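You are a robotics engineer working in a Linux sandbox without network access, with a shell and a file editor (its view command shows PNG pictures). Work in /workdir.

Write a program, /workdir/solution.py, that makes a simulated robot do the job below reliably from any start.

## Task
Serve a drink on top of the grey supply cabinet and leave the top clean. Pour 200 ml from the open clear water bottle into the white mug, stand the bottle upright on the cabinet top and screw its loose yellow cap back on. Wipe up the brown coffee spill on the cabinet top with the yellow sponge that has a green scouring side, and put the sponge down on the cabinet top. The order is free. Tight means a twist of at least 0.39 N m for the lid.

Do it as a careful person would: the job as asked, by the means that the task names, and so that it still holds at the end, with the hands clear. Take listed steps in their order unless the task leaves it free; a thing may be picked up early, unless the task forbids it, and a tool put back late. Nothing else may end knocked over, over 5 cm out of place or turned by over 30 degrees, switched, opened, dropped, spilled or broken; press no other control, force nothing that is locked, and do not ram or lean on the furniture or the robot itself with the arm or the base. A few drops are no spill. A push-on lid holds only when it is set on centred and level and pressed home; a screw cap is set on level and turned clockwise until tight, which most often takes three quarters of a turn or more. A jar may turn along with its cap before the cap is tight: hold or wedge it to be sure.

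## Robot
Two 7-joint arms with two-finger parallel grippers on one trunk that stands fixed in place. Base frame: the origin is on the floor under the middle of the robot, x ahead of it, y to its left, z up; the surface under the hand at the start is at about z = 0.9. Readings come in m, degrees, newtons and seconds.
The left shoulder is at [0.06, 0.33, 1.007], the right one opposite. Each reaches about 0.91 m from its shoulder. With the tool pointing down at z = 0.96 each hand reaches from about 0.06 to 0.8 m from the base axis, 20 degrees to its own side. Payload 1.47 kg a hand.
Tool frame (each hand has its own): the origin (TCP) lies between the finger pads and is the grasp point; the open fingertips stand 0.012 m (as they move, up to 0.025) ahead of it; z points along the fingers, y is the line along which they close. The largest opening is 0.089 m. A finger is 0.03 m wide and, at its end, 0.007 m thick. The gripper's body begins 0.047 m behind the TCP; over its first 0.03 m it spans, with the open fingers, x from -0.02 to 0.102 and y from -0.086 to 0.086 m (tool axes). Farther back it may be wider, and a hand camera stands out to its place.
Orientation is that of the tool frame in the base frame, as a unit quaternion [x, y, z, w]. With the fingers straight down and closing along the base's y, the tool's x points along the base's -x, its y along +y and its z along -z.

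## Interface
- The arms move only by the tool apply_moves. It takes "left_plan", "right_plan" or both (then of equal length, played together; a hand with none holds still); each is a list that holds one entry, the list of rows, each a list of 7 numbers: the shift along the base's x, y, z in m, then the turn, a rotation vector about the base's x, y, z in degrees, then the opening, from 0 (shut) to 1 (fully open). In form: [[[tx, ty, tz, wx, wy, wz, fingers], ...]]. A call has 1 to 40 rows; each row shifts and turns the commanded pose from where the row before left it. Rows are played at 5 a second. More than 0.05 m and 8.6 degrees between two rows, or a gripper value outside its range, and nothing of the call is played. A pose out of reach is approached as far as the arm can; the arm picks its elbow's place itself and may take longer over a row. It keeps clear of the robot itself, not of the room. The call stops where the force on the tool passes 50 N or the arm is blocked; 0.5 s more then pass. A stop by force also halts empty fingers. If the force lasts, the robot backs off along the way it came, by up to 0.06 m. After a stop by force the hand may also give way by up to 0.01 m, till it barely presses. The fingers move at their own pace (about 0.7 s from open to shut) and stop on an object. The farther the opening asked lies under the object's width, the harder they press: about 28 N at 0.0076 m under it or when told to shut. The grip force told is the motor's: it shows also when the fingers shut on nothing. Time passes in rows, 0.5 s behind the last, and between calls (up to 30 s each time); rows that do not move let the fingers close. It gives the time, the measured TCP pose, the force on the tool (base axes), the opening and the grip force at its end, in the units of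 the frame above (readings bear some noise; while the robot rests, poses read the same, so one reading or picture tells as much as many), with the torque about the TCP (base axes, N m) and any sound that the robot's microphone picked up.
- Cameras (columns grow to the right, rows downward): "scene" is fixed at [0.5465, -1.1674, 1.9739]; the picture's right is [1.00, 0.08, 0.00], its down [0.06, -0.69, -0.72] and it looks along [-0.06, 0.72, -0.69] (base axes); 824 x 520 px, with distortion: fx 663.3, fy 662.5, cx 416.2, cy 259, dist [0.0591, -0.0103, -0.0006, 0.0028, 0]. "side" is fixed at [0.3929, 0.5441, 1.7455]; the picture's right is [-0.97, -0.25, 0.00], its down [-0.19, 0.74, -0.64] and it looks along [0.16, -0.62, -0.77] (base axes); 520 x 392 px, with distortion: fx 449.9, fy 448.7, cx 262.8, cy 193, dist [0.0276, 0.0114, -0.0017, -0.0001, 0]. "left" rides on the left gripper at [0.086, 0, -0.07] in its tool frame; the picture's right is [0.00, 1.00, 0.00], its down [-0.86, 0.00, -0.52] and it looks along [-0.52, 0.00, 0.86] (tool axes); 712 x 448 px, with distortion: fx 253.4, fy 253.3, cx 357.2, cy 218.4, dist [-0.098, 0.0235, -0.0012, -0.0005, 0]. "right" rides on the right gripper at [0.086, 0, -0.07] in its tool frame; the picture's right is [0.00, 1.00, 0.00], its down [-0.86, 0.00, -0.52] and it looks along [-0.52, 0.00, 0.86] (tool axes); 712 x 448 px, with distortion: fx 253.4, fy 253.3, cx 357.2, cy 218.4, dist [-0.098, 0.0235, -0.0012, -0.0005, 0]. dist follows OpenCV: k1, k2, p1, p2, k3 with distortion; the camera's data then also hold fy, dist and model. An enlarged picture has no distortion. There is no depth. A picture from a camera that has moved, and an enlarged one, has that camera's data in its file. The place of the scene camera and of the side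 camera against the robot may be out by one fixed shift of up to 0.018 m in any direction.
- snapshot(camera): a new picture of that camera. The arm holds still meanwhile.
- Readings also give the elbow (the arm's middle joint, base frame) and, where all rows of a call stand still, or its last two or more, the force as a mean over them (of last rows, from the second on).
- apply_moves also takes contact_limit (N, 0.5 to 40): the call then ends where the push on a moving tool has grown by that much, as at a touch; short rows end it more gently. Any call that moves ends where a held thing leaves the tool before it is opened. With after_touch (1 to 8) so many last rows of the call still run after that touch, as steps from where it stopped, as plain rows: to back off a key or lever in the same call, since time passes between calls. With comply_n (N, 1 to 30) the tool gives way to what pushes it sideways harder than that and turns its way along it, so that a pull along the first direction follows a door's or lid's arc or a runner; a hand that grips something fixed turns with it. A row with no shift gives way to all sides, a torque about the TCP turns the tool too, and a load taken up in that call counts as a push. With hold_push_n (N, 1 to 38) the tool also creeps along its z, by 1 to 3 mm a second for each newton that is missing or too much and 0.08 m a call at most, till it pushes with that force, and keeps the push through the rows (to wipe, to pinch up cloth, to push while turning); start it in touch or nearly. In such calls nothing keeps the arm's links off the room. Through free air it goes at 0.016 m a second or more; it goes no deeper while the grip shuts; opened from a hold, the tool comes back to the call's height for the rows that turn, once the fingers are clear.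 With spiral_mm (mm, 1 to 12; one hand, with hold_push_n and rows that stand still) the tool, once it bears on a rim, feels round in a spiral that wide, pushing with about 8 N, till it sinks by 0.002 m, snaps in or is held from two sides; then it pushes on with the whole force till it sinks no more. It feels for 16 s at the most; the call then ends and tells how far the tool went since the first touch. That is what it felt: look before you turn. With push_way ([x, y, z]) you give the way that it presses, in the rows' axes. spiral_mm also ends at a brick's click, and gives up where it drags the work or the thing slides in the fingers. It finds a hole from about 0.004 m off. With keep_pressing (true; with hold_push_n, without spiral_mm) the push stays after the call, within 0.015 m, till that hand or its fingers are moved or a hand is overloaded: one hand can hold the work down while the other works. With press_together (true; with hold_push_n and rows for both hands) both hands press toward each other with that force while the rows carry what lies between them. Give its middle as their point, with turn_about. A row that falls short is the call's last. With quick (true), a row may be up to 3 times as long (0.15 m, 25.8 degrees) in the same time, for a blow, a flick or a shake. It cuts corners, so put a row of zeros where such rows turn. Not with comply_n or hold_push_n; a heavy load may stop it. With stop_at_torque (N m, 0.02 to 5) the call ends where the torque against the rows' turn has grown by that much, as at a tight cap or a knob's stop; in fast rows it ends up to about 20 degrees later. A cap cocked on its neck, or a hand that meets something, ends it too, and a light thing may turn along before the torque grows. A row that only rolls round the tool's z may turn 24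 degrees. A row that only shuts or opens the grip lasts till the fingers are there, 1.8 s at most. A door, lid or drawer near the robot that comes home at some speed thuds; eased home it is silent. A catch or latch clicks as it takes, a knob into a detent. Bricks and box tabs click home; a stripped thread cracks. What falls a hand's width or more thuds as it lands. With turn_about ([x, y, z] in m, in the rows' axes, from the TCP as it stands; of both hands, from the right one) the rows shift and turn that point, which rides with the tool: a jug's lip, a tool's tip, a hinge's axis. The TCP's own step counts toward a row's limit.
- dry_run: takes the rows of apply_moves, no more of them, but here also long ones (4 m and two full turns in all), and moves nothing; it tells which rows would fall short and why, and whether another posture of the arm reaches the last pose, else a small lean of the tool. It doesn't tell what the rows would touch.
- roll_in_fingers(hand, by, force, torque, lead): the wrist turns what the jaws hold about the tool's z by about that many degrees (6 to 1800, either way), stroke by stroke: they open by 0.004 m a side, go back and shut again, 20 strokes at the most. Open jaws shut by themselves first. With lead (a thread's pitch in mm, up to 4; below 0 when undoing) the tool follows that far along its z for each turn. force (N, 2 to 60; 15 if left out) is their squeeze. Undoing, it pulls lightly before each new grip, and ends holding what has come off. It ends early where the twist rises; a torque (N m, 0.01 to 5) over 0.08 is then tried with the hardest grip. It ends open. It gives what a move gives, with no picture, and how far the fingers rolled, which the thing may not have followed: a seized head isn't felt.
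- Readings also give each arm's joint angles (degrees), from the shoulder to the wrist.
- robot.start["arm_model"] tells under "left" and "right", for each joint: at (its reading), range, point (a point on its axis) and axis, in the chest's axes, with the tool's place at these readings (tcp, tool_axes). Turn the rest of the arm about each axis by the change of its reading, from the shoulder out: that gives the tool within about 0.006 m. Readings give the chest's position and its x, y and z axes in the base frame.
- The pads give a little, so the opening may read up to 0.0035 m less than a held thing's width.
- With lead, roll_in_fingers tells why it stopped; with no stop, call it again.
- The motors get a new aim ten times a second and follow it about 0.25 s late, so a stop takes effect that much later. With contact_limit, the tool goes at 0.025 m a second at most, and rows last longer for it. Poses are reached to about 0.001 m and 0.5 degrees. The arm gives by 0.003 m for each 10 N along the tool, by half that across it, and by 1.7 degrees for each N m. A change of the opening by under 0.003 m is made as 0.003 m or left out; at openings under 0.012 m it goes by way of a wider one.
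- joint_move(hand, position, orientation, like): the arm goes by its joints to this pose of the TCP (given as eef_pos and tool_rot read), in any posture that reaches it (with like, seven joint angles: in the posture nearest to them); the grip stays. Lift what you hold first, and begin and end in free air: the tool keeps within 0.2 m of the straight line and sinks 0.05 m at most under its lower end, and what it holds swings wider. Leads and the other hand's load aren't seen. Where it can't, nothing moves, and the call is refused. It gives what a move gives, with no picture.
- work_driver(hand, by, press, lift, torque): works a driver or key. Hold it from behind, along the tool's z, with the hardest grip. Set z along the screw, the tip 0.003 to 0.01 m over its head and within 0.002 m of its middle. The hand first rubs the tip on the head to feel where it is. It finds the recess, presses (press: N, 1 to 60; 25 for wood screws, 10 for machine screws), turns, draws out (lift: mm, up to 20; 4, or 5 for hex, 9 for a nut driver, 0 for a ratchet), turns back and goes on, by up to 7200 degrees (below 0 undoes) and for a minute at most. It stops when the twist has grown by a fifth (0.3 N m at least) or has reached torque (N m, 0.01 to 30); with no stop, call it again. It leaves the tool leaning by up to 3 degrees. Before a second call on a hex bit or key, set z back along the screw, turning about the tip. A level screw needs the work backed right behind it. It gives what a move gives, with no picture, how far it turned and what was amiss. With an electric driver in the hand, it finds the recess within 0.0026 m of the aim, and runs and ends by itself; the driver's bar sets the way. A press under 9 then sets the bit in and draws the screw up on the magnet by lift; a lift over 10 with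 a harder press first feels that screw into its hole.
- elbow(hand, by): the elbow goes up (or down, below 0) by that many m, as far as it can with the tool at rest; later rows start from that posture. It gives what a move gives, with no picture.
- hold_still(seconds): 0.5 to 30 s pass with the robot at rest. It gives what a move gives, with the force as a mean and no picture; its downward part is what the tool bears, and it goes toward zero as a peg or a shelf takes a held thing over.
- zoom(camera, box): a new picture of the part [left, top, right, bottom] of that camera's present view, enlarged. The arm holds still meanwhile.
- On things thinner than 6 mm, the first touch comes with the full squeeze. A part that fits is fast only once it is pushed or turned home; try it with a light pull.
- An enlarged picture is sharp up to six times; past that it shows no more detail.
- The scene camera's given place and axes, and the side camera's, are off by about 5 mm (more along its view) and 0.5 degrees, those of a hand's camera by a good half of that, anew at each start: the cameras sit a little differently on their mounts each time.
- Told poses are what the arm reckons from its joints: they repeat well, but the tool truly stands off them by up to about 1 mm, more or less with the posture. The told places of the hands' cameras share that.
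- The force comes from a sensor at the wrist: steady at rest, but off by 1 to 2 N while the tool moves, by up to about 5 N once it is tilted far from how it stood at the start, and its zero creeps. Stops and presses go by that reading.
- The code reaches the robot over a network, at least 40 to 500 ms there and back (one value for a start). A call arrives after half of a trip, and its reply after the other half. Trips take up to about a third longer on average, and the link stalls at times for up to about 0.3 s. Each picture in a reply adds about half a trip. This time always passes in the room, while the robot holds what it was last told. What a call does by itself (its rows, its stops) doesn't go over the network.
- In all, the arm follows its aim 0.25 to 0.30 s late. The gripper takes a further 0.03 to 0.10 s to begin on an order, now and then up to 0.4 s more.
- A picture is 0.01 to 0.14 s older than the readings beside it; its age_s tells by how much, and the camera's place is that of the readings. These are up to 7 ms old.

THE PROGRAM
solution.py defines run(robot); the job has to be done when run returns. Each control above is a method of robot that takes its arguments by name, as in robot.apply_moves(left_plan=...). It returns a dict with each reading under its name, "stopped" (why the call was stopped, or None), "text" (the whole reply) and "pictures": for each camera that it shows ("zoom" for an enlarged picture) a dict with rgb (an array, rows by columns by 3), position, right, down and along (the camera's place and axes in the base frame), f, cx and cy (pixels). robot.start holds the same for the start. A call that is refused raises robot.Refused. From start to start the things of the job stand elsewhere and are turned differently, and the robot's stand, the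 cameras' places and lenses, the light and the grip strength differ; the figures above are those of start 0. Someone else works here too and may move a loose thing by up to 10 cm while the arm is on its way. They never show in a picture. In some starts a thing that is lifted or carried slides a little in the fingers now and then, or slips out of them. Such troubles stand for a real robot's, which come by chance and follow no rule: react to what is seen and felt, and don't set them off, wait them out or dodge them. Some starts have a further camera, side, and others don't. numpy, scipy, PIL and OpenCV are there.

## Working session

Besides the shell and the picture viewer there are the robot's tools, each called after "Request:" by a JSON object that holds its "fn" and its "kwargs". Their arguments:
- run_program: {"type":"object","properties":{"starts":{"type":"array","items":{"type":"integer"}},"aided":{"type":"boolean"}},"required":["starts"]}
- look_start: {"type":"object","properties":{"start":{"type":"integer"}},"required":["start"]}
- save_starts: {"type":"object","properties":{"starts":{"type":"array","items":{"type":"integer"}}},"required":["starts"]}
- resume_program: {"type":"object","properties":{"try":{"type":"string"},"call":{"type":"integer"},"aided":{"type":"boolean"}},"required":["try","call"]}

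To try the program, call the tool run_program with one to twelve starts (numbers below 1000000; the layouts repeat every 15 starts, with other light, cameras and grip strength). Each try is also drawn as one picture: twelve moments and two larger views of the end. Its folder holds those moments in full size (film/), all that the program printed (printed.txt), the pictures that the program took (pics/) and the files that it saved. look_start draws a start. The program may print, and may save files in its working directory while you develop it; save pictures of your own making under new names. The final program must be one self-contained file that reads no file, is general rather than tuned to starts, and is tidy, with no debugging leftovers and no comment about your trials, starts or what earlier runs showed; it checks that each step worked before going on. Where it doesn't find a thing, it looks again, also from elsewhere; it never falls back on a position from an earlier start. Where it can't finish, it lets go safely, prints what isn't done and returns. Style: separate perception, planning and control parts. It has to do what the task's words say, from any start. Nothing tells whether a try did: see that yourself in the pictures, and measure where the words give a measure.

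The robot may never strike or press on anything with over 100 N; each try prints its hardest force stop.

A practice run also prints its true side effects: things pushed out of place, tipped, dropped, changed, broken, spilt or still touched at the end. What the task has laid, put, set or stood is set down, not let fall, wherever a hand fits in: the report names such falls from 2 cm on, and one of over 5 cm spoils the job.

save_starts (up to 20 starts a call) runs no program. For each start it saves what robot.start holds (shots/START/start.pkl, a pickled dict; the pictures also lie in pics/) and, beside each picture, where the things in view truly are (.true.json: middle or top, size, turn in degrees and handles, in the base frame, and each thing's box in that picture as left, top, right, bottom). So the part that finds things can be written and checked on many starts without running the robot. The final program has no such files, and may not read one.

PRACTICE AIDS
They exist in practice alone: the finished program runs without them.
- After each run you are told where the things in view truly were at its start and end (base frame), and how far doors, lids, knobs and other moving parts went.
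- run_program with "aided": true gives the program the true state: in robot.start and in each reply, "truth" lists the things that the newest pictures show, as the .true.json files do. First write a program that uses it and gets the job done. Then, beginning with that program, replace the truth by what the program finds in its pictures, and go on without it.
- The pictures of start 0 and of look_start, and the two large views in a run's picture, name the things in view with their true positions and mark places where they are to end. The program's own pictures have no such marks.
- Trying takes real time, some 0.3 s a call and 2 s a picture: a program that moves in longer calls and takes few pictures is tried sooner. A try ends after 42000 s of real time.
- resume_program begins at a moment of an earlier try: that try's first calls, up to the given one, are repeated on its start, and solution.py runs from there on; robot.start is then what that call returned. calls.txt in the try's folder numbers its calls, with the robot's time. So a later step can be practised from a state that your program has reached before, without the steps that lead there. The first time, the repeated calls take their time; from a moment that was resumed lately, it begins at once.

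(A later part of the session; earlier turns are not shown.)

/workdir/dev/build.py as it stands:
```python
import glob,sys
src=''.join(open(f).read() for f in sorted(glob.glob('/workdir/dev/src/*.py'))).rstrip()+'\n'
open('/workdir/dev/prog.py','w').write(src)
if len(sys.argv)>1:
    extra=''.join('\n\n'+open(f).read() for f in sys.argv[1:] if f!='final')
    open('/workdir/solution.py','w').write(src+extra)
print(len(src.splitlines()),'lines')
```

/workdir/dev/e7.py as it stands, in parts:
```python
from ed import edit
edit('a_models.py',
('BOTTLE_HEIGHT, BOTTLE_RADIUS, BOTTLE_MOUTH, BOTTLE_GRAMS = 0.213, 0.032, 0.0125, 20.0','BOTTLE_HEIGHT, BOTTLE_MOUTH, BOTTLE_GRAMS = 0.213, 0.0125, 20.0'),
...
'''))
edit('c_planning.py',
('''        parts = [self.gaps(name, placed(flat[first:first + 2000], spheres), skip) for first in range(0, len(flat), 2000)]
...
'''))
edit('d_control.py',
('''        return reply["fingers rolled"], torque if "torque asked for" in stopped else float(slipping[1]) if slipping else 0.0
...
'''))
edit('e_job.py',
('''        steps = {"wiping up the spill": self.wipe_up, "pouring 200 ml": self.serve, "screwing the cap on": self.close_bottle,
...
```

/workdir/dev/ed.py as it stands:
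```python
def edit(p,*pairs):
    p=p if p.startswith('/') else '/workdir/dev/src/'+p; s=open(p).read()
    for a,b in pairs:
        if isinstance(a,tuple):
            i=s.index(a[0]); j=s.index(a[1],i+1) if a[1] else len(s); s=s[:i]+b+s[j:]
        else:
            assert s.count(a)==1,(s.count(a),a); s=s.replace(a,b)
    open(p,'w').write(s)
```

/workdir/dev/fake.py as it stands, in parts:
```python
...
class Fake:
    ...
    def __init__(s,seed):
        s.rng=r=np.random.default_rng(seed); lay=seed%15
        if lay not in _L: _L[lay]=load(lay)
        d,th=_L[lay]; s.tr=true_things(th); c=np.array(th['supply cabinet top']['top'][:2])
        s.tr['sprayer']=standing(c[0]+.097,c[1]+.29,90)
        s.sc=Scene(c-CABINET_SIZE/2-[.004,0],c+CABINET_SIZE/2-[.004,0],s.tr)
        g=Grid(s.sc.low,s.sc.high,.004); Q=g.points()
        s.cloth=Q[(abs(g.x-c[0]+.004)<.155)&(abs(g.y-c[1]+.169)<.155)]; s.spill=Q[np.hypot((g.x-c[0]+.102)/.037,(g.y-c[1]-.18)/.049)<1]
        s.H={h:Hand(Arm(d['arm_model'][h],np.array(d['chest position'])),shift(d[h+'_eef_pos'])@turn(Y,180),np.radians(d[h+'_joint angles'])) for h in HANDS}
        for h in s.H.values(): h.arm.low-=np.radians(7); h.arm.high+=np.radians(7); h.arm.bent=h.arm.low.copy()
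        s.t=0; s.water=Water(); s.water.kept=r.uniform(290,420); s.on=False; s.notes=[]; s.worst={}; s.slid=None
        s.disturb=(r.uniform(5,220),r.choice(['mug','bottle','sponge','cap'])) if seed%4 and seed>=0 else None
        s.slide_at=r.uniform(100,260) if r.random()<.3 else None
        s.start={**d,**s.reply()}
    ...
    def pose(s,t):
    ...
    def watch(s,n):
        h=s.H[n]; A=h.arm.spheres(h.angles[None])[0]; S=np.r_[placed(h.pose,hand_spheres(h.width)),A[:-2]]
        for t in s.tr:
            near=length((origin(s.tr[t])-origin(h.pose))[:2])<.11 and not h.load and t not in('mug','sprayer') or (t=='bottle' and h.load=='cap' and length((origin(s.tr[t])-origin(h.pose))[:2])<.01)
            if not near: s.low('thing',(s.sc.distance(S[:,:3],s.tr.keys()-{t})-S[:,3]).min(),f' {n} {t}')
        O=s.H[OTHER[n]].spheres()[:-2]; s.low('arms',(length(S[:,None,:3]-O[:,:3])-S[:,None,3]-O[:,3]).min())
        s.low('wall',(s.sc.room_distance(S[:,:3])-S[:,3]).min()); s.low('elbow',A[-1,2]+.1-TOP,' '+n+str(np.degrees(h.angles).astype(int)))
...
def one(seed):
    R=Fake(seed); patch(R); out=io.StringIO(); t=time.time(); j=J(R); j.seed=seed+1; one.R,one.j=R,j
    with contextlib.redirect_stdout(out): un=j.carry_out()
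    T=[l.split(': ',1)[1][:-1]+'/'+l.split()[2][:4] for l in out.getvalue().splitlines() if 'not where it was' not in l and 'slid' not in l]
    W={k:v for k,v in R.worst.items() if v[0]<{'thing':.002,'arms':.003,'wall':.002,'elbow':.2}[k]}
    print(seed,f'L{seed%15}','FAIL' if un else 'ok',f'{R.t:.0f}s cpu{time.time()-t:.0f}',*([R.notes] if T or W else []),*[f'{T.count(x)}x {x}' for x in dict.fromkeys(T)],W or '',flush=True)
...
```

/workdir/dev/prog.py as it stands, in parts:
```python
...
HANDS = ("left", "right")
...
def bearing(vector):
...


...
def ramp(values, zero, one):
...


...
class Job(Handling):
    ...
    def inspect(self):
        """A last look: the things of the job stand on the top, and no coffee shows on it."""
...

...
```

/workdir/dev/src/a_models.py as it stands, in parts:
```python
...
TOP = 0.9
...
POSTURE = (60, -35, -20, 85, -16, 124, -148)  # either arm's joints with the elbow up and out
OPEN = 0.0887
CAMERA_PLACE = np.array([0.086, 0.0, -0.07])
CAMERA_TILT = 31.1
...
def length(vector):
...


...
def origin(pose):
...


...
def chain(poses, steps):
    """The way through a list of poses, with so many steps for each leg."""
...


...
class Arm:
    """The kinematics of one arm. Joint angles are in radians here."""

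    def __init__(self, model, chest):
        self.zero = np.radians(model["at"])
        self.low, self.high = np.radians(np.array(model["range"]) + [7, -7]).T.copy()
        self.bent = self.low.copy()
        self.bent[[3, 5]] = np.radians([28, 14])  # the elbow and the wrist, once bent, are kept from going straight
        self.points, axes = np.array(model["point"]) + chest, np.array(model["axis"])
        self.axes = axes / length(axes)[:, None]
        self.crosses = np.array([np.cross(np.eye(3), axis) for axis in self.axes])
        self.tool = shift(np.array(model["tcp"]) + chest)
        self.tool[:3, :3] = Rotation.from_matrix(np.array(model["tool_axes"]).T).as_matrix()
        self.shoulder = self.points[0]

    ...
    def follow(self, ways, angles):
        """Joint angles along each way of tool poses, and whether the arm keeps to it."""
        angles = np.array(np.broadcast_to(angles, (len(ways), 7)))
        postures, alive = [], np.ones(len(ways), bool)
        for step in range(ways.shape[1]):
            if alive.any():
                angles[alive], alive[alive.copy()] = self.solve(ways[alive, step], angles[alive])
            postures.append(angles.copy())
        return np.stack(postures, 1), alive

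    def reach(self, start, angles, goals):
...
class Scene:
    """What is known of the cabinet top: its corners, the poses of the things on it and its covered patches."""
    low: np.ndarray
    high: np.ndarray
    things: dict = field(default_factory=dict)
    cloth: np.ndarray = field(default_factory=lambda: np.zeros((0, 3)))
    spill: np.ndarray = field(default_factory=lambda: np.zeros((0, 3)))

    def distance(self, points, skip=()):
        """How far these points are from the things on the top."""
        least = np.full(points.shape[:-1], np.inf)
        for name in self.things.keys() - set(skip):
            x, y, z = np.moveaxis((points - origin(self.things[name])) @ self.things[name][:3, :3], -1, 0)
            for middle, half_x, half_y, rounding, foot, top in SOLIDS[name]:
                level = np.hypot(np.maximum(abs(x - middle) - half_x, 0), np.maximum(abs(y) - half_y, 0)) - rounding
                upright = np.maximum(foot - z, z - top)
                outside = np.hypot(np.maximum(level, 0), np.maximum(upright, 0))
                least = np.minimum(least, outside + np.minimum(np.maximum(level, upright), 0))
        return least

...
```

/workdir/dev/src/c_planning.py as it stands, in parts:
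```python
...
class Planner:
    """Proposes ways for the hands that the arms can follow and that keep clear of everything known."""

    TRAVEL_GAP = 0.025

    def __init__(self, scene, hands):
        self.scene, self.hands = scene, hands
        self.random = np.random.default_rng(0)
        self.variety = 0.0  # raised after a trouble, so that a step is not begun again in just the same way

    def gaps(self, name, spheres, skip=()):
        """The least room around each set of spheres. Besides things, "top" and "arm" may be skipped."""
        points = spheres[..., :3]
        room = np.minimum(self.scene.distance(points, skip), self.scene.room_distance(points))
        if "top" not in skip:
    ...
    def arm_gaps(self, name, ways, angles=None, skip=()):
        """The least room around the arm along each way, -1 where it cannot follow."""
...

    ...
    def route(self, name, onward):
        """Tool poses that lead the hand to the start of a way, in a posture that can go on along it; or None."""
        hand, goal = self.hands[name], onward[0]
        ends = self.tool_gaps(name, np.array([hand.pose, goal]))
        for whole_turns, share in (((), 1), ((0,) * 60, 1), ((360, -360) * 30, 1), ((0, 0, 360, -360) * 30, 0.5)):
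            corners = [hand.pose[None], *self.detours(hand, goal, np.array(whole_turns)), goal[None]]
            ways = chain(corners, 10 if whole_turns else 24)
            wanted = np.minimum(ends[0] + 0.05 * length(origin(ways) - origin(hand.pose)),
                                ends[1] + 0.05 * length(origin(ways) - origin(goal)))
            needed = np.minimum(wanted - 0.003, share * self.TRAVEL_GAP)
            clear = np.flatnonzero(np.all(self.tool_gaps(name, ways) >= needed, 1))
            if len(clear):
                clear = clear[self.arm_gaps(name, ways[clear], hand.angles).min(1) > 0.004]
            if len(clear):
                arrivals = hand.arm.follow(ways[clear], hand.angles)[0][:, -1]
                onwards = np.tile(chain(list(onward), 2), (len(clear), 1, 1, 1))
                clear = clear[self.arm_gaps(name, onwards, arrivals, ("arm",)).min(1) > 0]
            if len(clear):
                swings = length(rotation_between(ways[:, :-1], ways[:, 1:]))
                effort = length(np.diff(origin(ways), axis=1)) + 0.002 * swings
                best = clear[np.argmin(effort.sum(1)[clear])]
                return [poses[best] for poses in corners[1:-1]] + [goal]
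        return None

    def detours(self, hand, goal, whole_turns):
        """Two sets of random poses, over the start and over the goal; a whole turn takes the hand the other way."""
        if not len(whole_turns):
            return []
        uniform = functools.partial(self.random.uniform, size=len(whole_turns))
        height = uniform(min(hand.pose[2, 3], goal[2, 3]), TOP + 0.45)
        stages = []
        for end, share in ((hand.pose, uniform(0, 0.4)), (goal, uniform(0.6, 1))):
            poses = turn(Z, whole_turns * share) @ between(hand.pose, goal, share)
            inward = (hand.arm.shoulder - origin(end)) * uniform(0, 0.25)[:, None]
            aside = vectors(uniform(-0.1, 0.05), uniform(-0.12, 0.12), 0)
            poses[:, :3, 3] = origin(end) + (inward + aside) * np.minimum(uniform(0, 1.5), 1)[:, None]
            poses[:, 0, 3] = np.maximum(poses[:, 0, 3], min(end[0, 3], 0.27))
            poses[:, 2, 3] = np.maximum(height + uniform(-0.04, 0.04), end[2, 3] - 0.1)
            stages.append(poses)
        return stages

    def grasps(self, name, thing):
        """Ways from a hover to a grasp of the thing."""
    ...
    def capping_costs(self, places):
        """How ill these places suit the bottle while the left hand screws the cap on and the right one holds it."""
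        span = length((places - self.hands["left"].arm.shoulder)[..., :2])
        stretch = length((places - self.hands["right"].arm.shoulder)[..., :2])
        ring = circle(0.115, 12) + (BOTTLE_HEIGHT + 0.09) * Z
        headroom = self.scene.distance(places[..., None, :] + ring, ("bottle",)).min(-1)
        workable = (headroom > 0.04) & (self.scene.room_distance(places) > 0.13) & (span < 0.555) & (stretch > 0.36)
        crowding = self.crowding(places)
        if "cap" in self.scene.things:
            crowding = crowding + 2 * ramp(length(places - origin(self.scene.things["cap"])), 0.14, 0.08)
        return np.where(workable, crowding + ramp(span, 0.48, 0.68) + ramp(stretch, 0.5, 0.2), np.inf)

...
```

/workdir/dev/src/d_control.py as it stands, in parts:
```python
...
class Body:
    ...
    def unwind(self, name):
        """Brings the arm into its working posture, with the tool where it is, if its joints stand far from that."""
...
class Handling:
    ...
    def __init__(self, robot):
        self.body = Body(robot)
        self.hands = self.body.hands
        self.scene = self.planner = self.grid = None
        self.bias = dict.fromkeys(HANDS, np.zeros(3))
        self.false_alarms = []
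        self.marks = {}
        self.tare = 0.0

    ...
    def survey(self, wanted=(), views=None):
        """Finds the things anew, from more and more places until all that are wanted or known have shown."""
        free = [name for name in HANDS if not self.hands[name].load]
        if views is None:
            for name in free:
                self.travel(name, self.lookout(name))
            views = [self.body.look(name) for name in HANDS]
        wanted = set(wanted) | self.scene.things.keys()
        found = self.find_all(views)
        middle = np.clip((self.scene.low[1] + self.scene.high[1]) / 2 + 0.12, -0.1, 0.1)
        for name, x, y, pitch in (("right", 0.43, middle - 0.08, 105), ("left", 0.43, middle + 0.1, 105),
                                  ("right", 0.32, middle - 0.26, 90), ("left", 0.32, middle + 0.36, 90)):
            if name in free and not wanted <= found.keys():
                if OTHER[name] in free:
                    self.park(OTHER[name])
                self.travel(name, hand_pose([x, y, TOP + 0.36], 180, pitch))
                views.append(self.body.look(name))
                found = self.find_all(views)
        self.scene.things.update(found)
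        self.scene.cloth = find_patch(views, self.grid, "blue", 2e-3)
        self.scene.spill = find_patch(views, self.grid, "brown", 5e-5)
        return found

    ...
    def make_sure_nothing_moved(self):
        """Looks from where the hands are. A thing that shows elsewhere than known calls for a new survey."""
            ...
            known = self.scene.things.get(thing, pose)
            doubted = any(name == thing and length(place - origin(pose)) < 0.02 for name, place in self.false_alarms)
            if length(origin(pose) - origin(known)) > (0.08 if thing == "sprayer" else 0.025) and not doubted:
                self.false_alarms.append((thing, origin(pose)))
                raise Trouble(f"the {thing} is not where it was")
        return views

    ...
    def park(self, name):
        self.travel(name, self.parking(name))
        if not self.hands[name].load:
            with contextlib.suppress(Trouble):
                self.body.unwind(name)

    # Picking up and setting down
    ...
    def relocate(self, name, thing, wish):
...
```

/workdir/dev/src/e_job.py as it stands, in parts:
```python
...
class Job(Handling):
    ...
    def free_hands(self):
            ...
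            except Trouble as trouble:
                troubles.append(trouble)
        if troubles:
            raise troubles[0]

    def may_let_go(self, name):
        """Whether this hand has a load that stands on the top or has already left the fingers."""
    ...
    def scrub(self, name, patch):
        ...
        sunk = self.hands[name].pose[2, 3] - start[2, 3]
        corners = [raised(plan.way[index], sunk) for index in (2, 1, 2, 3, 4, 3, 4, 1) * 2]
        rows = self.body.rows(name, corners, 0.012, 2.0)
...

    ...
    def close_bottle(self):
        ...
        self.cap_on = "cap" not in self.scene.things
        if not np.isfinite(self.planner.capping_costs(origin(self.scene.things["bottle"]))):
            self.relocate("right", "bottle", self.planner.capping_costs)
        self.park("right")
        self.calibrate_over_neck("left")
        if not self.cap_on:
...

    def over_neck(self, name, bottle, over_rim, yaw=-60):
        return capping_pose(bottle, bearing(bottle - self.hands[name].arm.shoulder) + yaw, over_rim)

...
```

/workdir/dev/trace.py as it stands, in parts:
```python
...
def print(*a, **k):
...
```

```bash
cd /workdir/dev; python - <<'EOF'
from ed import edit
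edit('/workdir/dev/fake.py',
("s.worst={}; s.slid=None","s.worst={}; s.Q={h:[] for h in HANDS}"),
("        h=s.H[n]; A=h.arm","        h=s.H[n]; s.Q[n]+=[np.degrees(h.angles)]*int(s.t>16); A=h.arm"),
("    W={k:v for","    if os.environ.get('Q'): print(seed,*[h[0]+' '+' '.join('%d:%d'%(a,b) for a,b in zip(np.min(R.Q[h],0),np.max(R.Q[h],0))) for h in HANDS],flush=True); return\n    W={k:v for"))
EOF
(Q=1 python fake.py 0 15 > /tmp/f1.txt 2>&1 &  Q=1 python fake.py 15,16,17,18,19,20,23,25,29,33,48,116,231 > /tmp/f2.txt 2>&1; wait); cat /tmp/f1.txt /tmp/f2.txt
```

```text
0 l 24:122 -47:39 -117:-15 59:135 -24:74 56:129 -168:61 r 39:77 -38:26 -61:-18 77:158 -20:161 39:126 -161:-47
1 l 13:51 -32:35 -43:34 41:144 -25:59 45:121 -165:96 r 29:54 -34:22 -46:-10 77:158 -15:115 66:123 -160:-47
2 l 23:79 -40:42 -40:17 27:135 -23:14 56:128 -159:157 r 36:105 -59:28 -88:-21 67:161 -22:150 17:127 -167:-54
3 l -85:101 -47:40 -58:29 31:123 -40:51 31:134 -158:134 r 37:114 -53:21 -109:-19 77:172 -19:146 21:125 -168:-46
4 l -95:64 -37:58 -25:155 28:126 -43:18 48:134 -169:85 r 22:44 -46:20 -47:-6 77:166 -12:130 53:122 -166:-50
5 l -2:63 -34:36 -33:16 41:131 -15:63 56:128 -169:57 r 34:72 -52:0 -64:-16 77:168 -21:113 40:126 -157:-54
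6 l 18:94 -42:35 -51:19 45:134 -24:22 56:129 -155:60 r 38:87 -44:30 -71:-19 77:168 -20:111 49:126 -155:-42
7 l 65:106 -48:35 -67:-28 32:133 -31:25 52:135 -157:64 r 52:101 -50:32 -84:-27 76:170 -22:137 35:127 -157:-61
8 l 28:85 -41:34 -34:15 30:129 -33:16 30:128 -152:63 r 30:119 -75:-18 -100:-28 76:171 -29:74 19:133 -146:-45
9 l -3:54 -33:37 -22:34 28:126 -14:13 56:122 -163:64 r 23:46 -40:16 -49:-9 77:158 -12:117 63:122 -164:-51
10 l 1:74 -42:46 -44:52 40:155 -45:49 20:127 -160:74 r 24:53 -41:24 -52:-14 77:169 -15:160 19:124 -166:-48
11 l -12:48 -36:44 -21:31 31:140 -13:18 56:122 -165:65 r 45:135 -46:-16 -110:-25 77:160 -23:98 45:128 -152:-47
12 l 6:47 -38:29 -26:17 46:135 -12:51 56:122 -169:67 r 9:71 -62:2 -59:-17 77:171 -19:105 53:125 -156:-50
13 l 9:50 -37:32 -41:17 39:132 -11:65 56:124 -169:76 r 54:131 -49:30 -121:-23 76:159 -25:115 34:131 -153:-54
14 l -100:66 -49:23 -34:29 51:133 -18:34 56:136 -160:167 r 23:65 -52:0 -63:-18 77:171 -17:131 38:124 -158:-58
15 l 57:121 -42:26 -117:-1 37:136 -25:21 56:129 -166:64 r 44:84 -39:30 -64:-18 77:158 -21:161 38:127 -162:-46
16 l -3:52 -36:24 -38:44 59:151 -28:58 45:122 -167:138 r 28:49 -33:23 -41:-10 77:158 -14:122 58:122 -162:-47
17 l 25:76 -39:40 -38:13 38:134 -22:8 56:127 -158:141 r 53:94 -48:32 -73:-26 77:163 -23:125 25:128 -150:-54
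18 l -61:84 -43:51 -36:36 36:124 -53:24 41:129 -169:149 r 53:175 -49:55 -175:-24 51:166 -23:126 36:150 -175:110
19 l -8:98 -45:38 -52:59 38:126 -78:27 47:132 -168:100 r 23:52 -41:19 -47:-7 77:170 -15:128 51:123 -165:-47
20 l -54:81 -40:34 -38:28 42:132 -23:43 49:132 -154:153 r 34:65 -41:0 -64:-16 77:163 -19:112 58:125 -157:-50
23 l 28:119 -50:42 -77:18 42:129 -33:33 56:137 -152:55 r 32:123 -64:-16 -107:-24 77:171 -23:109 31:128 -162:-50
25 l 19:60 -36:32 -47:-1 42:127 -17:67 56:124 -162:59 r 32:55 -36:16 -51:-15 77:163 -15:161 22:123 -167:-47
29 l -102:68 -50:29 -44:28 39:143 -20:42 47:137 -160:122 r 19:116 -59:84 -162:-17 32:172 -22:122 27:164 -163:91
33 l 12:75 -40:34 -32:16 38:125 -45:25 37:130 -171:83 r 42:136 -52:82 -162:-24 70:166 -24:126 32:156 -165:91
48 l 8:81 -38:39 -30:17 38:124 -42:26 50:132 -167:89 r 53:127 -48:89 -157:-24 77:165 -22:126 36:150 -163:102
116 l -12:41 -35:38 -19:32 42:138 -11:18 56:121 -165:66 r 37:153 -51:87 -164:-24 43:165 -20:122 53:165 -152:137
231 l 20:127 -53:76 -126:18 43:135 -35:70 56:141 -161:92 r 39:163 -37:87 -154:-19 67:163 -19:129 32:154 -155:144
```

```bash
cd /workdir/dev; cat > e8.py <<'EOF'
from ed import edit
edit('a_models.py',
('''OPEN = 0.0887
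''','''SHOULDER_RANGE = np.array([(-30, 150), (-90, 65), (-135, 135)])  # outside of it the arm is wound up, its elbow low
OPEN = 0.0887
'''),
('''and whether the arm keeps to it."""
        angles = np.array(np.broadcast_to(angles, (len(ways), 7)))
        postures, alive = [], np.ones(len(ways), bool)
''','''and whether the arm keeps to it without winding up."""
        angles = np.array(np.broadcast_to(angles, (len(ways), 7)))
        postures, alive = np.zeros(ways.shape[:2] + (7,)), np.ones(len(ways), bool)
'''),
('''            postures.append(angles.copy())
        return np.stack(postures, 1), alive
''','''            postures[:, step] = angles
        shoulder = np.degrees(postures[..., :3])
        wound = np.any(shoulder != np.clip(shoulder, *SHOULDER_RANGE.T), -1)
        return postures, alive & (wound[:, 0] | ~wound.any(1))
'''))
edit('c_planning.py',
(('''        for whole_turns, share in''','''            corners ='''),'''        for whole_turns, share in self.ROUTE_SEARCHES:
'''),
('''    TRAVEL_GAP = 0.025
''','''    TRAVEL_GAP = 0.025
    # One search after the other: the whole turn of each random detour, and the share of the travel gap to keep.
    ROUTE_SEARCHES = (((), 1), ((0,) * 60, 1), ((0, 0, 360, -360) * 75, 1), ((0, 0, 360, -360) * 75, 0.5))
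'''),
(('''            if len(clear):
                arrivals''','''        return None'''),'''            if len(clear):
                postures = hand.arm.follow(ways[clear], hand.angles)[0]
                onwards = np.tile(chain(list(onward), 2), (len(clear), 1, 1, 1))
                goes_on = self.arm_gaps(name, onwards, postures[:, -1], ("arm",)).min(1) > 0
                if goes_on.any():
                    effort = np.abs(np.diff(postures[goes_on], axis=1)).sum((1, 2))
                    return [poses[clear[goes_on][np.argmin(effort)]] for poses in corners[1:-1]] + [goal]
'''),
('''        height = uniform(min(hand.pose[2, 3], goal[2, 3]), TOP + 0.45)
''','''        lower, higher = sorted((hand.pose[2, 3], goal[2, 3]))
        height = self.random.triangular(lower, higher, max(higher, TOP + 0.45) + 0.05, len(whole_turns))
'''),
('''            crowding = crowding + 2 * ramp(length(places - origin(self.scene.things["cap"])), 0.14, 0.08)
''','''            to_cap = length(places - origin(self.scene.things["cap"]))
            workable, crowding = workable & (to_cap > 0.085), crowding + 2 * ramp(to_cap, 0.14, 0.08)
'''))
edit('d_control.py',
('''        if not self.hands[name].load:
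            with contextlib.suppress(Trouble):
                self.body.unwind(name)
''','''        with contextlib.suppress(Trouble):
            self.body.unwind(name)
'''))
edit('e_job.py',
('''                troubles.append(trouble)
''','''                troubles.append(trouble)
                if self.hands[name].load in ("cap", "sponge"):
                    with contextlib.suppress(Trouble):
                        self.park(name)
'''),
('''        if not np.isfinite(self.planner.capping_costs(origin(self.scene.things["bottle"]))):
            self.relocate("right", "bottle", self.planner.capping_costs)
        self.park("right")
        self.calibrate''','''        self.bring_within_reach()
        self.calibrate'''),
('''    def over_neck(''','''    def bring_within_reach(self):
        """The right hand moves the bottle and the cap if the left one cannot work on them where they stand."""
        if not np.isfinite(self.planner.capping_costs(origin(self.scene.things["bottle"]))):
            self.relocate("right", "bottle", self.planner.capping_costs)
        self.park("right")
        if not self.cap_on and not any(self.planner.grasps("left", "cap")):
            self.relocate("right", "cap", functools.partial(self.planner.resting_costs, "left"))
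            self.park("right")

    def over_neck('''))
EOF
python e8.py; python build.py; python lint.py; grep -n "def route" -A42 src/c_planning.py; python t30.py | tail -7; (Q=1 python fake.py 0,3,4,5,8,10,13,14,69 > /tmp/f1.txt 2>&1 &  Q=1 python fake.py 18,20,29,33,48,116,231,258 > /tmp/f2.txt 2>&1; wait); cat /tmp/f1.txt /tmp/f2.txt
```

```text
1863 lines
1863 lines; over 120: 0 over 130: []
139:    def route(self, name, onward):
140-        """Tool poses that lead the hand to the start of a way, in a posture that can go on along it; or None."""
141-        hand, goal = self.hands[name], onward[0]
142-        ends = self.tool_gaps(name, np.array([hand.pose, goal]))
143-        for whole_turns, share in self.ROUTE_SEARCHES:
144-            corners = [hand.pose[None], *self.detours(hand, goal, np.array(whole_turns)), goal[None]]
145-            ways = chain(corners, 10 if whole_turns else 24)
146-            wanted = np.minimum(ends[0] + 0.05 * length(origin(ways) - origin(hand.pose)),
147-                                ends[1] + 0.05 * length(origin(ways) - origin(goal)))
148-            needed = np.minimum(wanted - 0.003, share * self.TRAVEL_GAP)
149-            clear = np.flatnonzero(np.all(self.tool_gaps(name, ways) >= needed, 1))
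150-            if len(clear):
151-                clear = clear[self.arm_gaps(name, ways[clear], hand.angles).min(1) > 0.004]
152-            if len(clear):
153-                postures = hand.arm.follow(ways[clear], hand.angles)[0]
154-                onwards = np.tile(chain(list(onward), 2), (len(clear), 1, 1, 1))
155-                goes_on = self.arm_gaps(name, onwards, postures[:, -1], ("arm",)).min(1) > 0
156-                if goes_on.any():
157-                    effort = np.abs(np.diff(postures[goes_on], axis=1)).sum((1, 2))
158-                    return [poses[clear[goes_on][np.argmin(effort)]] for poses in corners[1:-1]] + [goal]
159-        return None
160-
161-    def detours(self, hand, goal, whole_turns):
162-        """Two sets of random poses, over the start and over the goal; a whole turn takes the hand the other way."""
163-        if not len(whole_turns):
164-            return []
165-        uniform = functools.partial(self.random.uniform, size=len(whole_turns))
166-        lower, higher = sorted((hand.pose[2, 3], goal[2, 3]))
167-        height = self.random.triangular(lower, higher, max(higher, TOP + 0.45) + 0.05, len(whole_turns))
168-        stages = []
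169-        for end, share in ((hand.pose, uniform(0, 0.4)), (goal, uniform(0.6, 1))):
170-            poses = turn(Z, whole_turns * share) @ between(hand.pose, goal, share)
171-            inward = (hand.arm.shoulder - origin(end)) * uniform(0, 0.25)[:, None]
172-            aside = vectors(uniform(-0.1, 0.05), uniform(-0.12, 0.12), 0)
173-            poses[:, :3, 3] = origin(end) + (inward + aside) * np.minimum(uniform(0, 1.5), 1)[:, None]
174-            poses[:, 0, 3] = np.maximum(poses[:, 0, 3], min(end[0, 3], 0.27))
175-            poses[:, 2, 3] = np.maximum(height + uniform(-0.04, 0.04), end[2, 3] - 0.1)
176-            stages.append(poses)
177-        return stages
178-
179-    def grasps(self, name, thing):
180-        """Ways from a hover to a grasp of the thing."""
181-        propose = {"sponge": sponge_grasps, "cap": cap_grasps, "bottle": bottle_grasps}[thing]
3 [ 59   4  -7  74   0 100 -60] 0.1
3 [ 55   4  -2  74   0 100 -60] 0.1
ends [0.0402 0.041 ] tool ok 0.465 0.5683333333333334 arm ok 0.4583333333333333 both 0.06166666666666667
park 1 [-106  -52   27   83   34  139  118]
park 1 [-106  -52   27   83   34  139  118]
park 1 [-106  -52   27   83   34  139  118]
park 1 [-106  -52   27   83   34  139  118]
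0 l 24:122 -42:39 -117:-13 56:135 -23:74 56:129 -168:60 r 38:77 -38:26 -61:-17 77:158 -20:161 39:126 -161:-47
3 l 13:46 -31:30 -17:28 32:123 -52:32 31:127 -170:74 r 41:114 -52:22 -109:-21 77:173 -18:146 14:124 -166:-45
4 l 11:86 -43:50 -38:17 38:126 -29:18 56:130 -168:81 r 23:44 -46:20 -46:-6 77:166 -12:130 53:122 -166:-50
5 l -12:64 -34:35 -33:16 33:131 -15:63 56:126 -168:81 r 34:67 -47:0 -63:-16 77:166 -19:113 47:125 -157:-54
8 l -8:56 -35:31 -22:51 35:129 -27:18 29:123 -168:59 r 30:118 -76:-18 -99:-28 76:171 -29:73 18:133 -145:-45
10 l 1:85 -42:46 -44:52 39:155 -45:49 20:130 -160:74 r 34:69 -49:27 -63:-15 77:169 -20:161 45:128 -167:-48
13 l 9:48 -35:35 -37:15 31:132 -11:64 56:124 -169:73 r 54:117 -52:9 -94:-27 76:159 -25:109 33:130 -153:-54
14 l -23:71 -38:23 -35:21 31:133 -21:30 56:141 -158:168 r 19:67 -59:0 -60:16 77:176 -13:153 24:125 -169:-78
69 l 28:60 -33:24 -32:7 39:125 -14:50 56:122 -162:70 r 30:92 -39:17 -71:-13 77:154 -21:118 55:127 -165:-50
18 l 16:95 -45:54 -47:4 34:124 -34:27 41:132 -169:78 r 47:175 -49:60 -175:-24 52:166 -23:126 36:157 -175:96
20 l -3:51 -36:31 -23:17 31:131 -14:54 56:124 -170:60 r 34:66 -42:0 -64:-16 77:164 -19:112 48:125 -157:-50
29 l 3:49 -31:33 -15:28 34:133 -11:5 56:137 -168:76 r 26:49 -46:-2 -60:-12 77:168 -16:123 51:122 -162:-120
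33 l 17:77 -40:25 -34:4 38:125 -42:21 43:127 -168:82 r 46:175 -52:60 -175:-24 74:166 -23:126 32:154 -175:95
48 l -5:78 -40:39 -34:13 35:124 -33:21 56:136 -167:86 r 44:136 -51:-5 -112:-23 77:165 -23:126 32:128 -166:-60
116 l -12:41 -35:38 -17:32 42:138 -10:18 56:121 -165:67 r 54:137 -42:-10 -113:-25 76:156 -24:108 49:129 -151:-47
231 l 20:129 -56:51 -105:18 39:135 -38:52 56:145 -155:68 r 39:116 -39:24 -95:-19 77:151 -21:121 50:126 -155:-44
258 l 11:68 -37:29 -27:8 38:125 -43:22 50:125 -171:104 r 48:115 -56:25 -109:-22 76:167 -28:126 32:133 -162:-44
```

```bash
cd /workdir/dev; cat > ftrace.py <<'EOF'
from fake import *
seed,t0,t1=int(sys.argv[1]),float(sys.argv[2]),float(sys.argv[3]); am=Fake.apply_moves
import inspect
def f(s,**k):
    r=am(s,**k); n='left' if k.get('left_plan') else 'right'; h=s.H[n]; w=h.pose
    if t0<s.t<t1: print(f'{s.t:.0f}',n[0],origin(w).round(2),f'az{bearing(w[:3,0]+w[:3,2]):.0f} p{np.degrees(np.arctan2(-w[2,2],w[2,0])):.0f}',np.degrees(h.angles).astype(int),h.load or '',len(k[n+'_plan'][0]),'<'.join(x.function for x in inspect.stack()[4:8]),file=sys.stderr)
    return r
Fake.apply_moves=f; one(seed)
EOF
python ftrace.py 18 5 60 2>&1 | tr -s ' '
```

```text
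6 r [ 0.3 -0.34 1.28] az180 p90 [ 61 -37 -26 87 -19 125 -151] 5 start_on<travel<park<begin
8 l [0.35 0.18 1.28] az180 p90 [ 36 -14 -6 77 -1 116 -150] 5 start_on<travel<survey<survey
10 r [ 0.35 -0.18 1.28] az180 p90 [ 66 -16 -27 77 -8 117 -143] 5 start_on<travel<survey<survey
12 l [0.3 0.34 1.28] az180 p90 [ 32 -31 -16 88 -9 121 -166] 5 start_on<travel<park<relocate
16 r [ 0.52 -0.18 1.01] az65 p0 [ 81 -14 -88 142 96 67 -145] 17 start_on<grasp<pick_up<relocate
18 r [ 0.52 -0.18 1.01] az65 p0 [ 81 -14 -88 142 96 67 -145] 1 grasp<pick_up<relocate<clear_around
20 r [ 0.56 -0.09 1.01] az65 p0 [ 115 -22 -104 132 106 52 -151] 10 grasp<pick_up<relocate<clear_around
23 r [ 0.56 -0.09 1.01] az65 p0 [ 115 -22 -104 132 106 52 -151] bottle 2 grip<grasp<pick_up<relocate
24 r [ 0.56 -0.09 1.01] az65 p0 [ 115 -22 -104 132 106 52 -151] bottle 2 grip<grasp<pick_up<relocate
26 r [ 0.56 -0.09 1.05] az65 p0 [ 104 -14 -94 132 107 56 -143] bottle 5 pick_up<relocate<clear_around<wipe_up
29 r [ 0.61 -0.11 1.05] az65 p0 [ 118 -22 -108 123 99 51 -141] bottle 2 start_on<set_down<relocate<clear_around
31 r [ 0.61 -0.11 1.04] az65 p0 [ 120 -25 -110 123 99 51 -143] bottle 2 set_down<relocate<clear_around<wipe_up
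34 r [ 0.61 -0.11 1.01] az65 p0 [ 123 -29 -113 124 99 50 -147] bottle 13 set_down<relocate<clear_around<wipe_up
35 r [ 0.61 -0.11 1.01] az65 p0 [ 123 -29 -113 124 99 50 -147] 2 let_go<set_down<relocate<clear_around
37 r [ 0.57 -0.19 1.01] az65 p0 [ 105 -20 -111 132 92 63 -143] 6 let_go<set_down<relocate<clear_around
40 r [ 0.53 -0.17 1.32] az109 p28 [ 106 -14 -101 77 49 92 -106] 8 start_on<travel<park<wipe_up
42 r [ 0.29 -0.33 1.36] az141 p68 [ 77 11 -129 52 47 157 -167] 8 start_on<travel<park<wipe_up
44 r [ 0.3 -0.32 1.28] az177 p90 [ 175 28 -175 89 0 119 -175] 5 start_on<travel<park<wipe_up
47 r [ 0.27 -0.34 1.29] az49 p90 [ 135 34 -162 86 12 126 -70] 16 start_on<travel<park<free_hands
51 r [ 0.27 -0.34 1.29] az-51 p90 [ 98 44 -155 86 23 132 4] 13 start_on<travel<park<free_hands
55 r [ 0.3 -0.34 1.28] az180 p90 [ 47 60 -160 79 41 153 96] 17 start_on<travel<park<free_hands
60 l [0.35 0.18 1.28] az180 p90 [ 36 -14 -6 77 -1 116 -150] 5 start_on<travel<survey<survey
18 L3 ok 387s cpu11 ['moved cap [ 0.57 -0.12]@213'] 1x the right hand did not arrive: it is out of reach/wipi 
```

```bash
cd /workdir/dev; cat > stress.sh <<'EOF'
cd /workdir/dev; m=$(( ($1+$2)/2 )); (python fake.py $1 $m > /tmp/f1.txt 2>&1 &  python fake.py $m $2 > /tmp/f2.txt 2>&1; wait)
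cat /tmp/f1.txt /tmp/f2.txt | grep -v "cpu[0-9]* $" | sed 's/the //g; s/ hand//g; s/has no way to/nowayto/g; s/did not arrive: it is out of reach/short/g; s/cpu[0-9]* //; s/  */ /g' | cut -c1-250 > /tmp/stress.txt; cat /tmp/f1.txt /tmp/f2.txt | wc -l >> /tmp/stress.txt
EOF
bash stress.sh 30 270
```

```text
Still running in the background as job /tmp/bash_jobs.1000/e8a5b2d87ac7 (pid 10573).
```

```bash
while pgrep -f "python fake.py" >/dev/null; do sleep 5; done; sleep 1; cat /tmp/stress.txt
```

```text
cat: /tmp/stress.txt: No such file or directory
```

```bash
for i in $(seq 110); do [ -f /tmp/bash_jobs.1000/e8a5b2d87ac7/rc ] && break; sleep 5; done; cat /tmp/stress.txt; wc -l /tmp/f1.txt /tmp/f2.txt
```

```text
33 L3 ok 318s ['moved cap [ 0.48 -0.07]@212'] 1x right short/wipi 
44 L14 ok 382s [] 2x left nowayto where it should go/pour 
59 L14 FAIL 106s [] 8x left nowayto where it should go/pour 8x left nowayto where it should go/scre 8x left nowayto where it should go/leav 8x left nowayto where it should go/clea 
74 L14 ok 315s ['moved cap [ 0.37 -0.14]@117'] 1x left nowayto where it should go/pour 
78 L3 ok 309s ['moved mug [ 0.65 -0.05]@204'] 1x right short/wipi 
83 L8 ok 315s ['moved bottle [ 0.34 -0.06]@16'] 1x left nowayto where it should go/look 
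89 L14 ok 330s ['moved mug [ 0.48 -0. ]@211'] 6x left nowayto where it should go/pour 
93 L3 ok 318s ['moved bottle [ 0.49 -0.01]@207'] {'thing': (0.001, '215s left bottle')}
95 L5 ok 360s ['moved bottle [ 0.37 -0.15]@205'] {'thing': (-0.019, '220s left bottle')}
98 L8 FAIL 358s ['moved sponge [ 0.37 -0.01]@193'] 3x left nowayto where it should go/look 8x left nowayto where it should go/scre 8x left nowayto where it should go/leav 8x left nowayto where it should go/clea 
104 L14 ok 311s [] 7x left nowayto where it should go/pour 
110 L5 ok 272s ['moved mug [ 0.58 -0.08]@169'] 1x left nowayto where it should go/pour 
113 L8 ok 328s ['moved cap [ 0.38 -0.17]@61'] 5x left nowayto where it should go/look 
119 L14 ok 377s ['moved sponge [0.44 0.12]@205'] 2x left nowayto where it should go/pour 
128 L8 ok 315s [] 3x left nowayto where it should go/look 
134 L14 FAIL 244s ['moved bottle [ 0.57 -0.13]@115'] 8x left nowayto where it should go/pour 5x left nowayto where it should go/scre 
143 L8 ok 339s ['moved mug [ 0.68 -0.15]@218'] 1x left nowayto where it should go/look 
158 L8 ok 319s ['moved bottle [ 0.39 -0.05]@217'] 2x left nowayto where it should go/look 
161 L11 ok 337s ['moved bottle [0.42 0.02]@162'] 3x right nowayto where it should go/pour 
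164 L14 ok 309s [] 5x left nowayto where it should go/pour 
173 L8 ok 313s ['moved bottle [ 0.53 -0.12]@116'] 2x left nowayto where it should go/look 
179 L14 ok 379s ['moved cap [ 0.42 -0.16]@213'] 2x left nowayto where it should go/pour 
183 L3 ok 394s ['moved bottle [ 0.46 -0.03]@218'] 1x right short/wipi 
185 L5 ok 276s ['moved cap [ 0.44 -0.08]@178'] 1x left nowayto where it should go/pour 
188 L8 ok 308s [] 3x left nowayto where it should go/look 
191 L11 ok 274s ['moved mug [ 0.68 -0.03]@180'] 1x right nowayto where it should go/pour 
194 L14 FAIL 106s [] 8x left nowayto where it should go/pour 8x left nowayto where it should go/scre 8x left nowayto where it should go/leav 8x left nowayto where it should go/clea 
209 L14 FAIL 247s ['moved bottle [0.43 0.01]@149'] 8x left nowayto where it should go/pour 1x left nowayto where it should go/scre 1x bottle is not under/scre 
213 L3 ok 319s ['moved mug [ 0.72 -0.1 ]@202'] 1x right short/wipi 
218 L8 ok 371s ['moved sponge [0.45 0.03]@134'] 2x left nowayto where it should go/look 
220 L10 FAIL 70s [] 8x left nowayto where it should go/pour 8x left nowayto where it should go/scre 8x left nowayto where it should go/leav 8x left nowayto where it should go/clea 
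224 L14 FAIL 121s [] 8x left nowayto where it should go/pour 8x left nowayto where it should go/scre 3x left nowayto where it should go/leav 
233 L8 ok 359s ['moved cap [ 0.39 -0.16]@140'] 3x left nowayto where it should go/look 
239 L14 ok 321s ['moved mug [0.47 0.03]@101'] 5x left nowayto where it should go/pour 
254 L14 FAIL 312s ['moved cap [ 0.41 -0.08]@118'] 8x left nowayto where it should go/pour 3x left nowayto where it should go/scre 
263 L8 ok 298s ['moved bottle [ 0.35 -0.18]@31'] 5x left nowayto where it should go/look 
240
 120 /tmp/f1.txt
 120 /tmp/f2.txt
 240 total
```

```bash
cd /workdir/dev; cat > e9.py <<'EOF'
from ed import edit
edit('a_models.py',
('keeps to it without winding up."""','keeps to it."""'),
('''        shoulder = np.degrees(postures[..., :3])
        wound = np.any(shoulder != np.clip(shoulder, *SHOULDER_RANGE.T), -1)
        return postures, alive & (wound[:, 0] | ~wound.any(1))
''','''        return postures, alive

    @staticmethod
    def wound(angles):
        shoulder = np.degrees(angles[..., :3])
        return np.any(shoulder != np.clip(shoulder, *SHOULDER_RANGE.T), -1)
'''))
edit('c_planning.py',
('for whole_turns, share in self.ROUTE','for whole_turns, share, may_wind in self.ROUTE'),
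(('    # One search after','\n    def __init__'),'''    # Tried in order: the whole turn of each random detour, the share of the gap to keep, whether the arm may wind up.
    EITHER_WAY = (0, 0, 360, -360) * 75
    ROUTE_SEARCHES = [((), 1, False), ((0,) * 60, 1, False), (EITHER_WAY, 1, False),
                      ((), 1, True), (EITHER_WAY, 1, True), (EITHER_WAY, 0.5, True)]
'''),
('''                if goes_on.any():
''','''                goes_on &= may_wind | ~Arm.wound(postures).any(1)
                if goes_on.any():
'''))
EOF
python e9.py; python build.py; python lint.py; python ftrace.py 59 55 125 2>&1 | tr -s ' '; python ftrace.py 95 195 230 2>&1 | tr -s ' '
```

```text
1869 lines
1869 lines; over 120: 0 over 130: []
56 l [0.4 0.11 0.93] az-80 p90 [ 10 -10 21 133 4 56 -51] 10 grasp<pick_up<wipe_up<attempt
57 l [0.4 0.11 0.93] az-80 p90 [ 10 -10 21 133 4 56 -51] sponge 2 grip<grasp<pick_up<wipe_up
59 l [0.4 0.11 0.97] az-80 p90 [ 10 -13 20 129 5 63 -51] sponge 5 pick_up<wipe_up<attempt<carry_out
62 l [0.42 0.05 0.97] az-180 p90 [ 18 -1 18 117 0 63 -142] sponge 13 start_on<scrub<wipe_up<attempt
64 l [0.42 0.05 0.95] az180 p90 [ 18 0 19 120 0 60 -142] sponge 3 scrub<wipe_up<attempt<carry_out
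66 l [0.42 0.05 0.93] az180 p90 [ 18 0 19 122 0 57 -141] sponge 11 scrub<wipe_up<attempt<carry_out
75 l [ 0.42 -0.03 0.93] az180 p90 [ 23 10 23 110 -4 59 -131] sponge 40 wipe_up<attempt<carry_out<one
83 l [0.42 0.01 0.93] az180 p90 [ 19 4 22 118 -1 57 -136] sponge 40 wipe_up<attempt<carry_out<one
88 l [0.42 0.05 0.93] az180 p90 [ 17 0 21 122 0 57 -141] sponge 20 wipe_up<attempt<carry_out<one
90 l [0.42 0.05 0.98] az180 p90 [ 16 -2 20 117 0 64 -142] sponge 4 scrub<wipe_up<attempt<carry_out
91 l [0.38 0.1 0.97] az180 p90 [ 15 -15 17 131 5 63 -149] sponge 2 start_on<set_down<wipe_up<attempt
92 l [0.38 0.1 0.96] az180 p90 [ 15 -14 18 132 5 61 -149] sponge 2 set_down<wipe_up<attempt<carry_out
95 l [0.38 0.1 0.93] az180 p90 [ 15 -12 18 135 4 56 -148] sponge 13 set_down<wipe_up<attempt<carry_out
96 l [0.38 0.1 0.93] az180 p90 [ 15 -12 18 135 4 56 -148] 2 let_go<set_down<wipe_up<attempt
98 l [0.38 0.1 1.02] az180 p90 [ 15 -17 17 124 5 71 -149] 6 let_go<set_down<wipe_up<attempt
100 l [0.42 0.02 1.23] az180 p90 [ 21 11 24 59 -5 110 -136] 6 start_on<travel<remaining_film<wipe_up
102 l [0.35 0.18 1.28] az180 p90 [ 9 -14 12 77 3 116 -156] 5 start_on<travel<survey<survey
104 r [ 0.35 -0.18 1.28] az-180 p90 [ 57 -15 -21 77 -6 116 -145] 5 start_on<travel<survey<survey
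108 l [0.34 0.21 1.29] az-69 p90 [ -9 -18 21 77 7 119 -54] 14 start_on<travel<park<serve
111 l [0.3 0.34 1.31] az39 p90 [-38 -26 17 78 9 126 22] 14 start_on<travel<park<serve
115 l [0.3 0.34 1.28] az180 p90 [-84 -43 29 85 26 130 135] 18 start_on<travel<park<serve
123 r [ 0.5 -0.21 1.01] az60 p0 [ 57 -15 -69 148 96 67 -146] 18 start_on<grasp<pick_up<serve
125 r [ 0.51 -0.22 1.01] az60 p0 [ 57 -14 -70 147 96 68 -145] 1 grasp<pick_up<serve<attempt
59 L14 ok 306s cpu7 
195 l [ 0.42 -0.06 1.16] az2 p90 [ 73 17 -35 66 10 99 42] 3 start_on<grasp<pick_up<close_bottle
197 l [ 0.43 -0.17 0.99] az-0 p90 [ 73 33 -30 70 16 80 44] 5 start_on<grasp<pick_up<close_bottle
199 l [ 0.43 -0.17 0.99] az0 p90 [ 73 33 -30 70 16 80 44] 1 grasp<pick_up<close_bottle<attempt
201 l [ 0.43 -0.17 0.93] az0 p90 [ 75 35 -30 79 17 70 43] 7 grasp<pick_up<close_bottle<attempt
202 l [ 0.43 -0.17 0.93] az0 p90 [ 75 35 -30 79 17 70 43] cap 2 grip<grasp<pick_up<close_bottle
204 l [ 0.43 -0.17 0.97] az0 p90 [ 74 33 -30 74 17 76 44] cap 5 pick_up<close_bottle<attempt<carry_out
206 l [ 0.36 -0.18 1.14] az-39 p90 [ 72 31 -24 47 12 103 15] cap 5 start_on<travel<close_bottle<attempt
208 l [ 0.3 -0.05 1.21] az-95 p90 [ 77 0 -19 77 0 102 -36] cap 7 start_on<travel<close_bottle<attempt
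209 l [ 0.35 -0.05 1.19] az-113 p90 [ 73 6 -22 73 2 100 -61] cap 3 start_on<travel<close_bottle<attempt
213 r [ 0.34 -0.15 1.01] az85 p0 [ 45 -39 -58 163 66 66 -135] 16 start_on<grasp<close_bottle<attempt
217 r [ 0.3 -0.34 1.28] az-180 p90 [ 58 -36 -25 87 -18 125 -153] 16 start_on<travel<park<free_hands
219 l [ 0.3 -0.09 1.17] az-113 p90 [ 77 6 -19 75 2 98 -54] cap 2 start_on<set_down<free_hands<attempt
220 l [ 0.3 -0.11 1.2 ] az-113 p90 [ 76 11 -19 63 4 105 -54] cap 1 start_on<set_down<free_hands<attempt
222 l [ 0.48 -0.19 0.97] az-113 p90 [ 60 45 -19 53 13 83 -68] cap 8 start_on<set_down<free_hands<attempt
224 l [ 0.48 -0.19 0.95] az-113 p90 [ 61 45 -19 55 13 81 -68] cap 2 set_down<free_hands<attempt<carry_out
226 l [ 0.48 -0.19 0.93] az-113 p90 [ 61 45 -19 60 14 76 -68] cap 13 set_down<free_hands<attempt<carry_out
228 l [ 0.48 -0.19 0.93] az-113 p90 [ 61 45 -19 60 14 76 -68] 2 let_go<set_down<free_hands<attempt
230 l [ 0.48 -0.19 1.02] az-113 p90 [ 57 50 -18 35 14 95 -66] 6 let_go<set_down<free_hands<attempt
95 L5 ok 360s cpu8 ['moved bottle [ 0.37 -0.15]@206'] {'thing': (-0.019, '221s left bottle')}
```

```bash
cd /workdir/dev; cat > e10.py <<'EOF'
from ed import edit
edit('a_models.py',
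('''    cloth: np.ndarray = field''','''    glimpses: dict = field(default_factory=dict)  # where things have shown instead since the last survey
    cloth: np.ndarray = field'''),
('''        for name in self.things.keys() - set(skip):
            x, y, z = np.moveaxis((points - origin(self.things[name])) @ self.things[name][:3, :3], -1, 0)
''','''        for name, pose in (*self.things.items(), *self.glimpses.items()):
            if name in skip:
                continue
            x, y, z = np.moveaxis((points - origin(pose)) @ pose[:3, :3], -1, 0)
'''))
edit('d_control.py',
('''        self.scene.things.update(found)
''','''        self.scene.things.update(found)
        self.scene.glimpses.clear()
'''),
('''                self.false_alarms.append((thing, origin(pose)))
''','''                self.alarms.append((thing, origin(pose)))
                self.scene.glimpses[thing] = pose
'''),
('self.false_alarms = []','self.alarms = []'),
('''doubted = any(name == thing and length(place - origin(pose)) < 0.02 for name, place in self.false_alarms)''','''examined = any(name == thing and length(place - origin(pose)) < 0.02 for name, place in self.alarms)'''),
('and not doubted','and not examined'))
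EOF
python e10.py; python build.py; python lint.py; rm /tmp/stress.txt; bash stress.sh 30 270
```

```text
1874 lines
1874 lines; over 120: 0 over 130: []
Still running in the background as job /tmp/bash_jobs.1000/85c0c46e6205 (pid 11034).
```

```bash
for i in $(seq 114); do [ -f /tmp/stress.txt ] && break; sleep 5; done; cat /tmp/stress.txt
```

```text
cat: /tmp/stress.txt: No such file or directory
```

```bash
[ -f /tmp/stress.txt ] || { for i in $(seq 114); do [ -f /tmp/stress.txt ] && break; sleep 5; done; cat /tmp/stress.txt; }
```

```text
33 L3 ok 318s ['moved cap [ 0.48 -0.07]@212'] 1x right short/wipi 
65 L5 ok 394s ['moved bottle [ 0.38 -0.09]@166'] 1x left nowayto where it should go/scre 
78 L3 ok 310s ['moved mug [ 0.65 -0.05]@204'] 1x right short/wipi 
93 L3 ok 318s ['moved bottle [ 0.49 -0.01]@207'] {'thing': (0.001, '215s left bottle')}
113 L8 ok 319s ['moved cap [ 0.38 -0.17]@54'] {'elbow': (0.165, '204s right[ 32 -88 -11 172 68 31 -77]')}
161 L11 ok 342s ['moved bottle [0.42 0.02]@163'] {'elbow': (0.172, '158s right[ 152 86 -151 143 102 73 -64]')}
183 L3 ok 396s ['moved bottle [ 0.46 -0.03]@217'] 1x right short/wipi 
213 L3 ok 317s ['moved mug [ 0.72 -0.1 ]@199'] 1x right short/wipi 
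240
```

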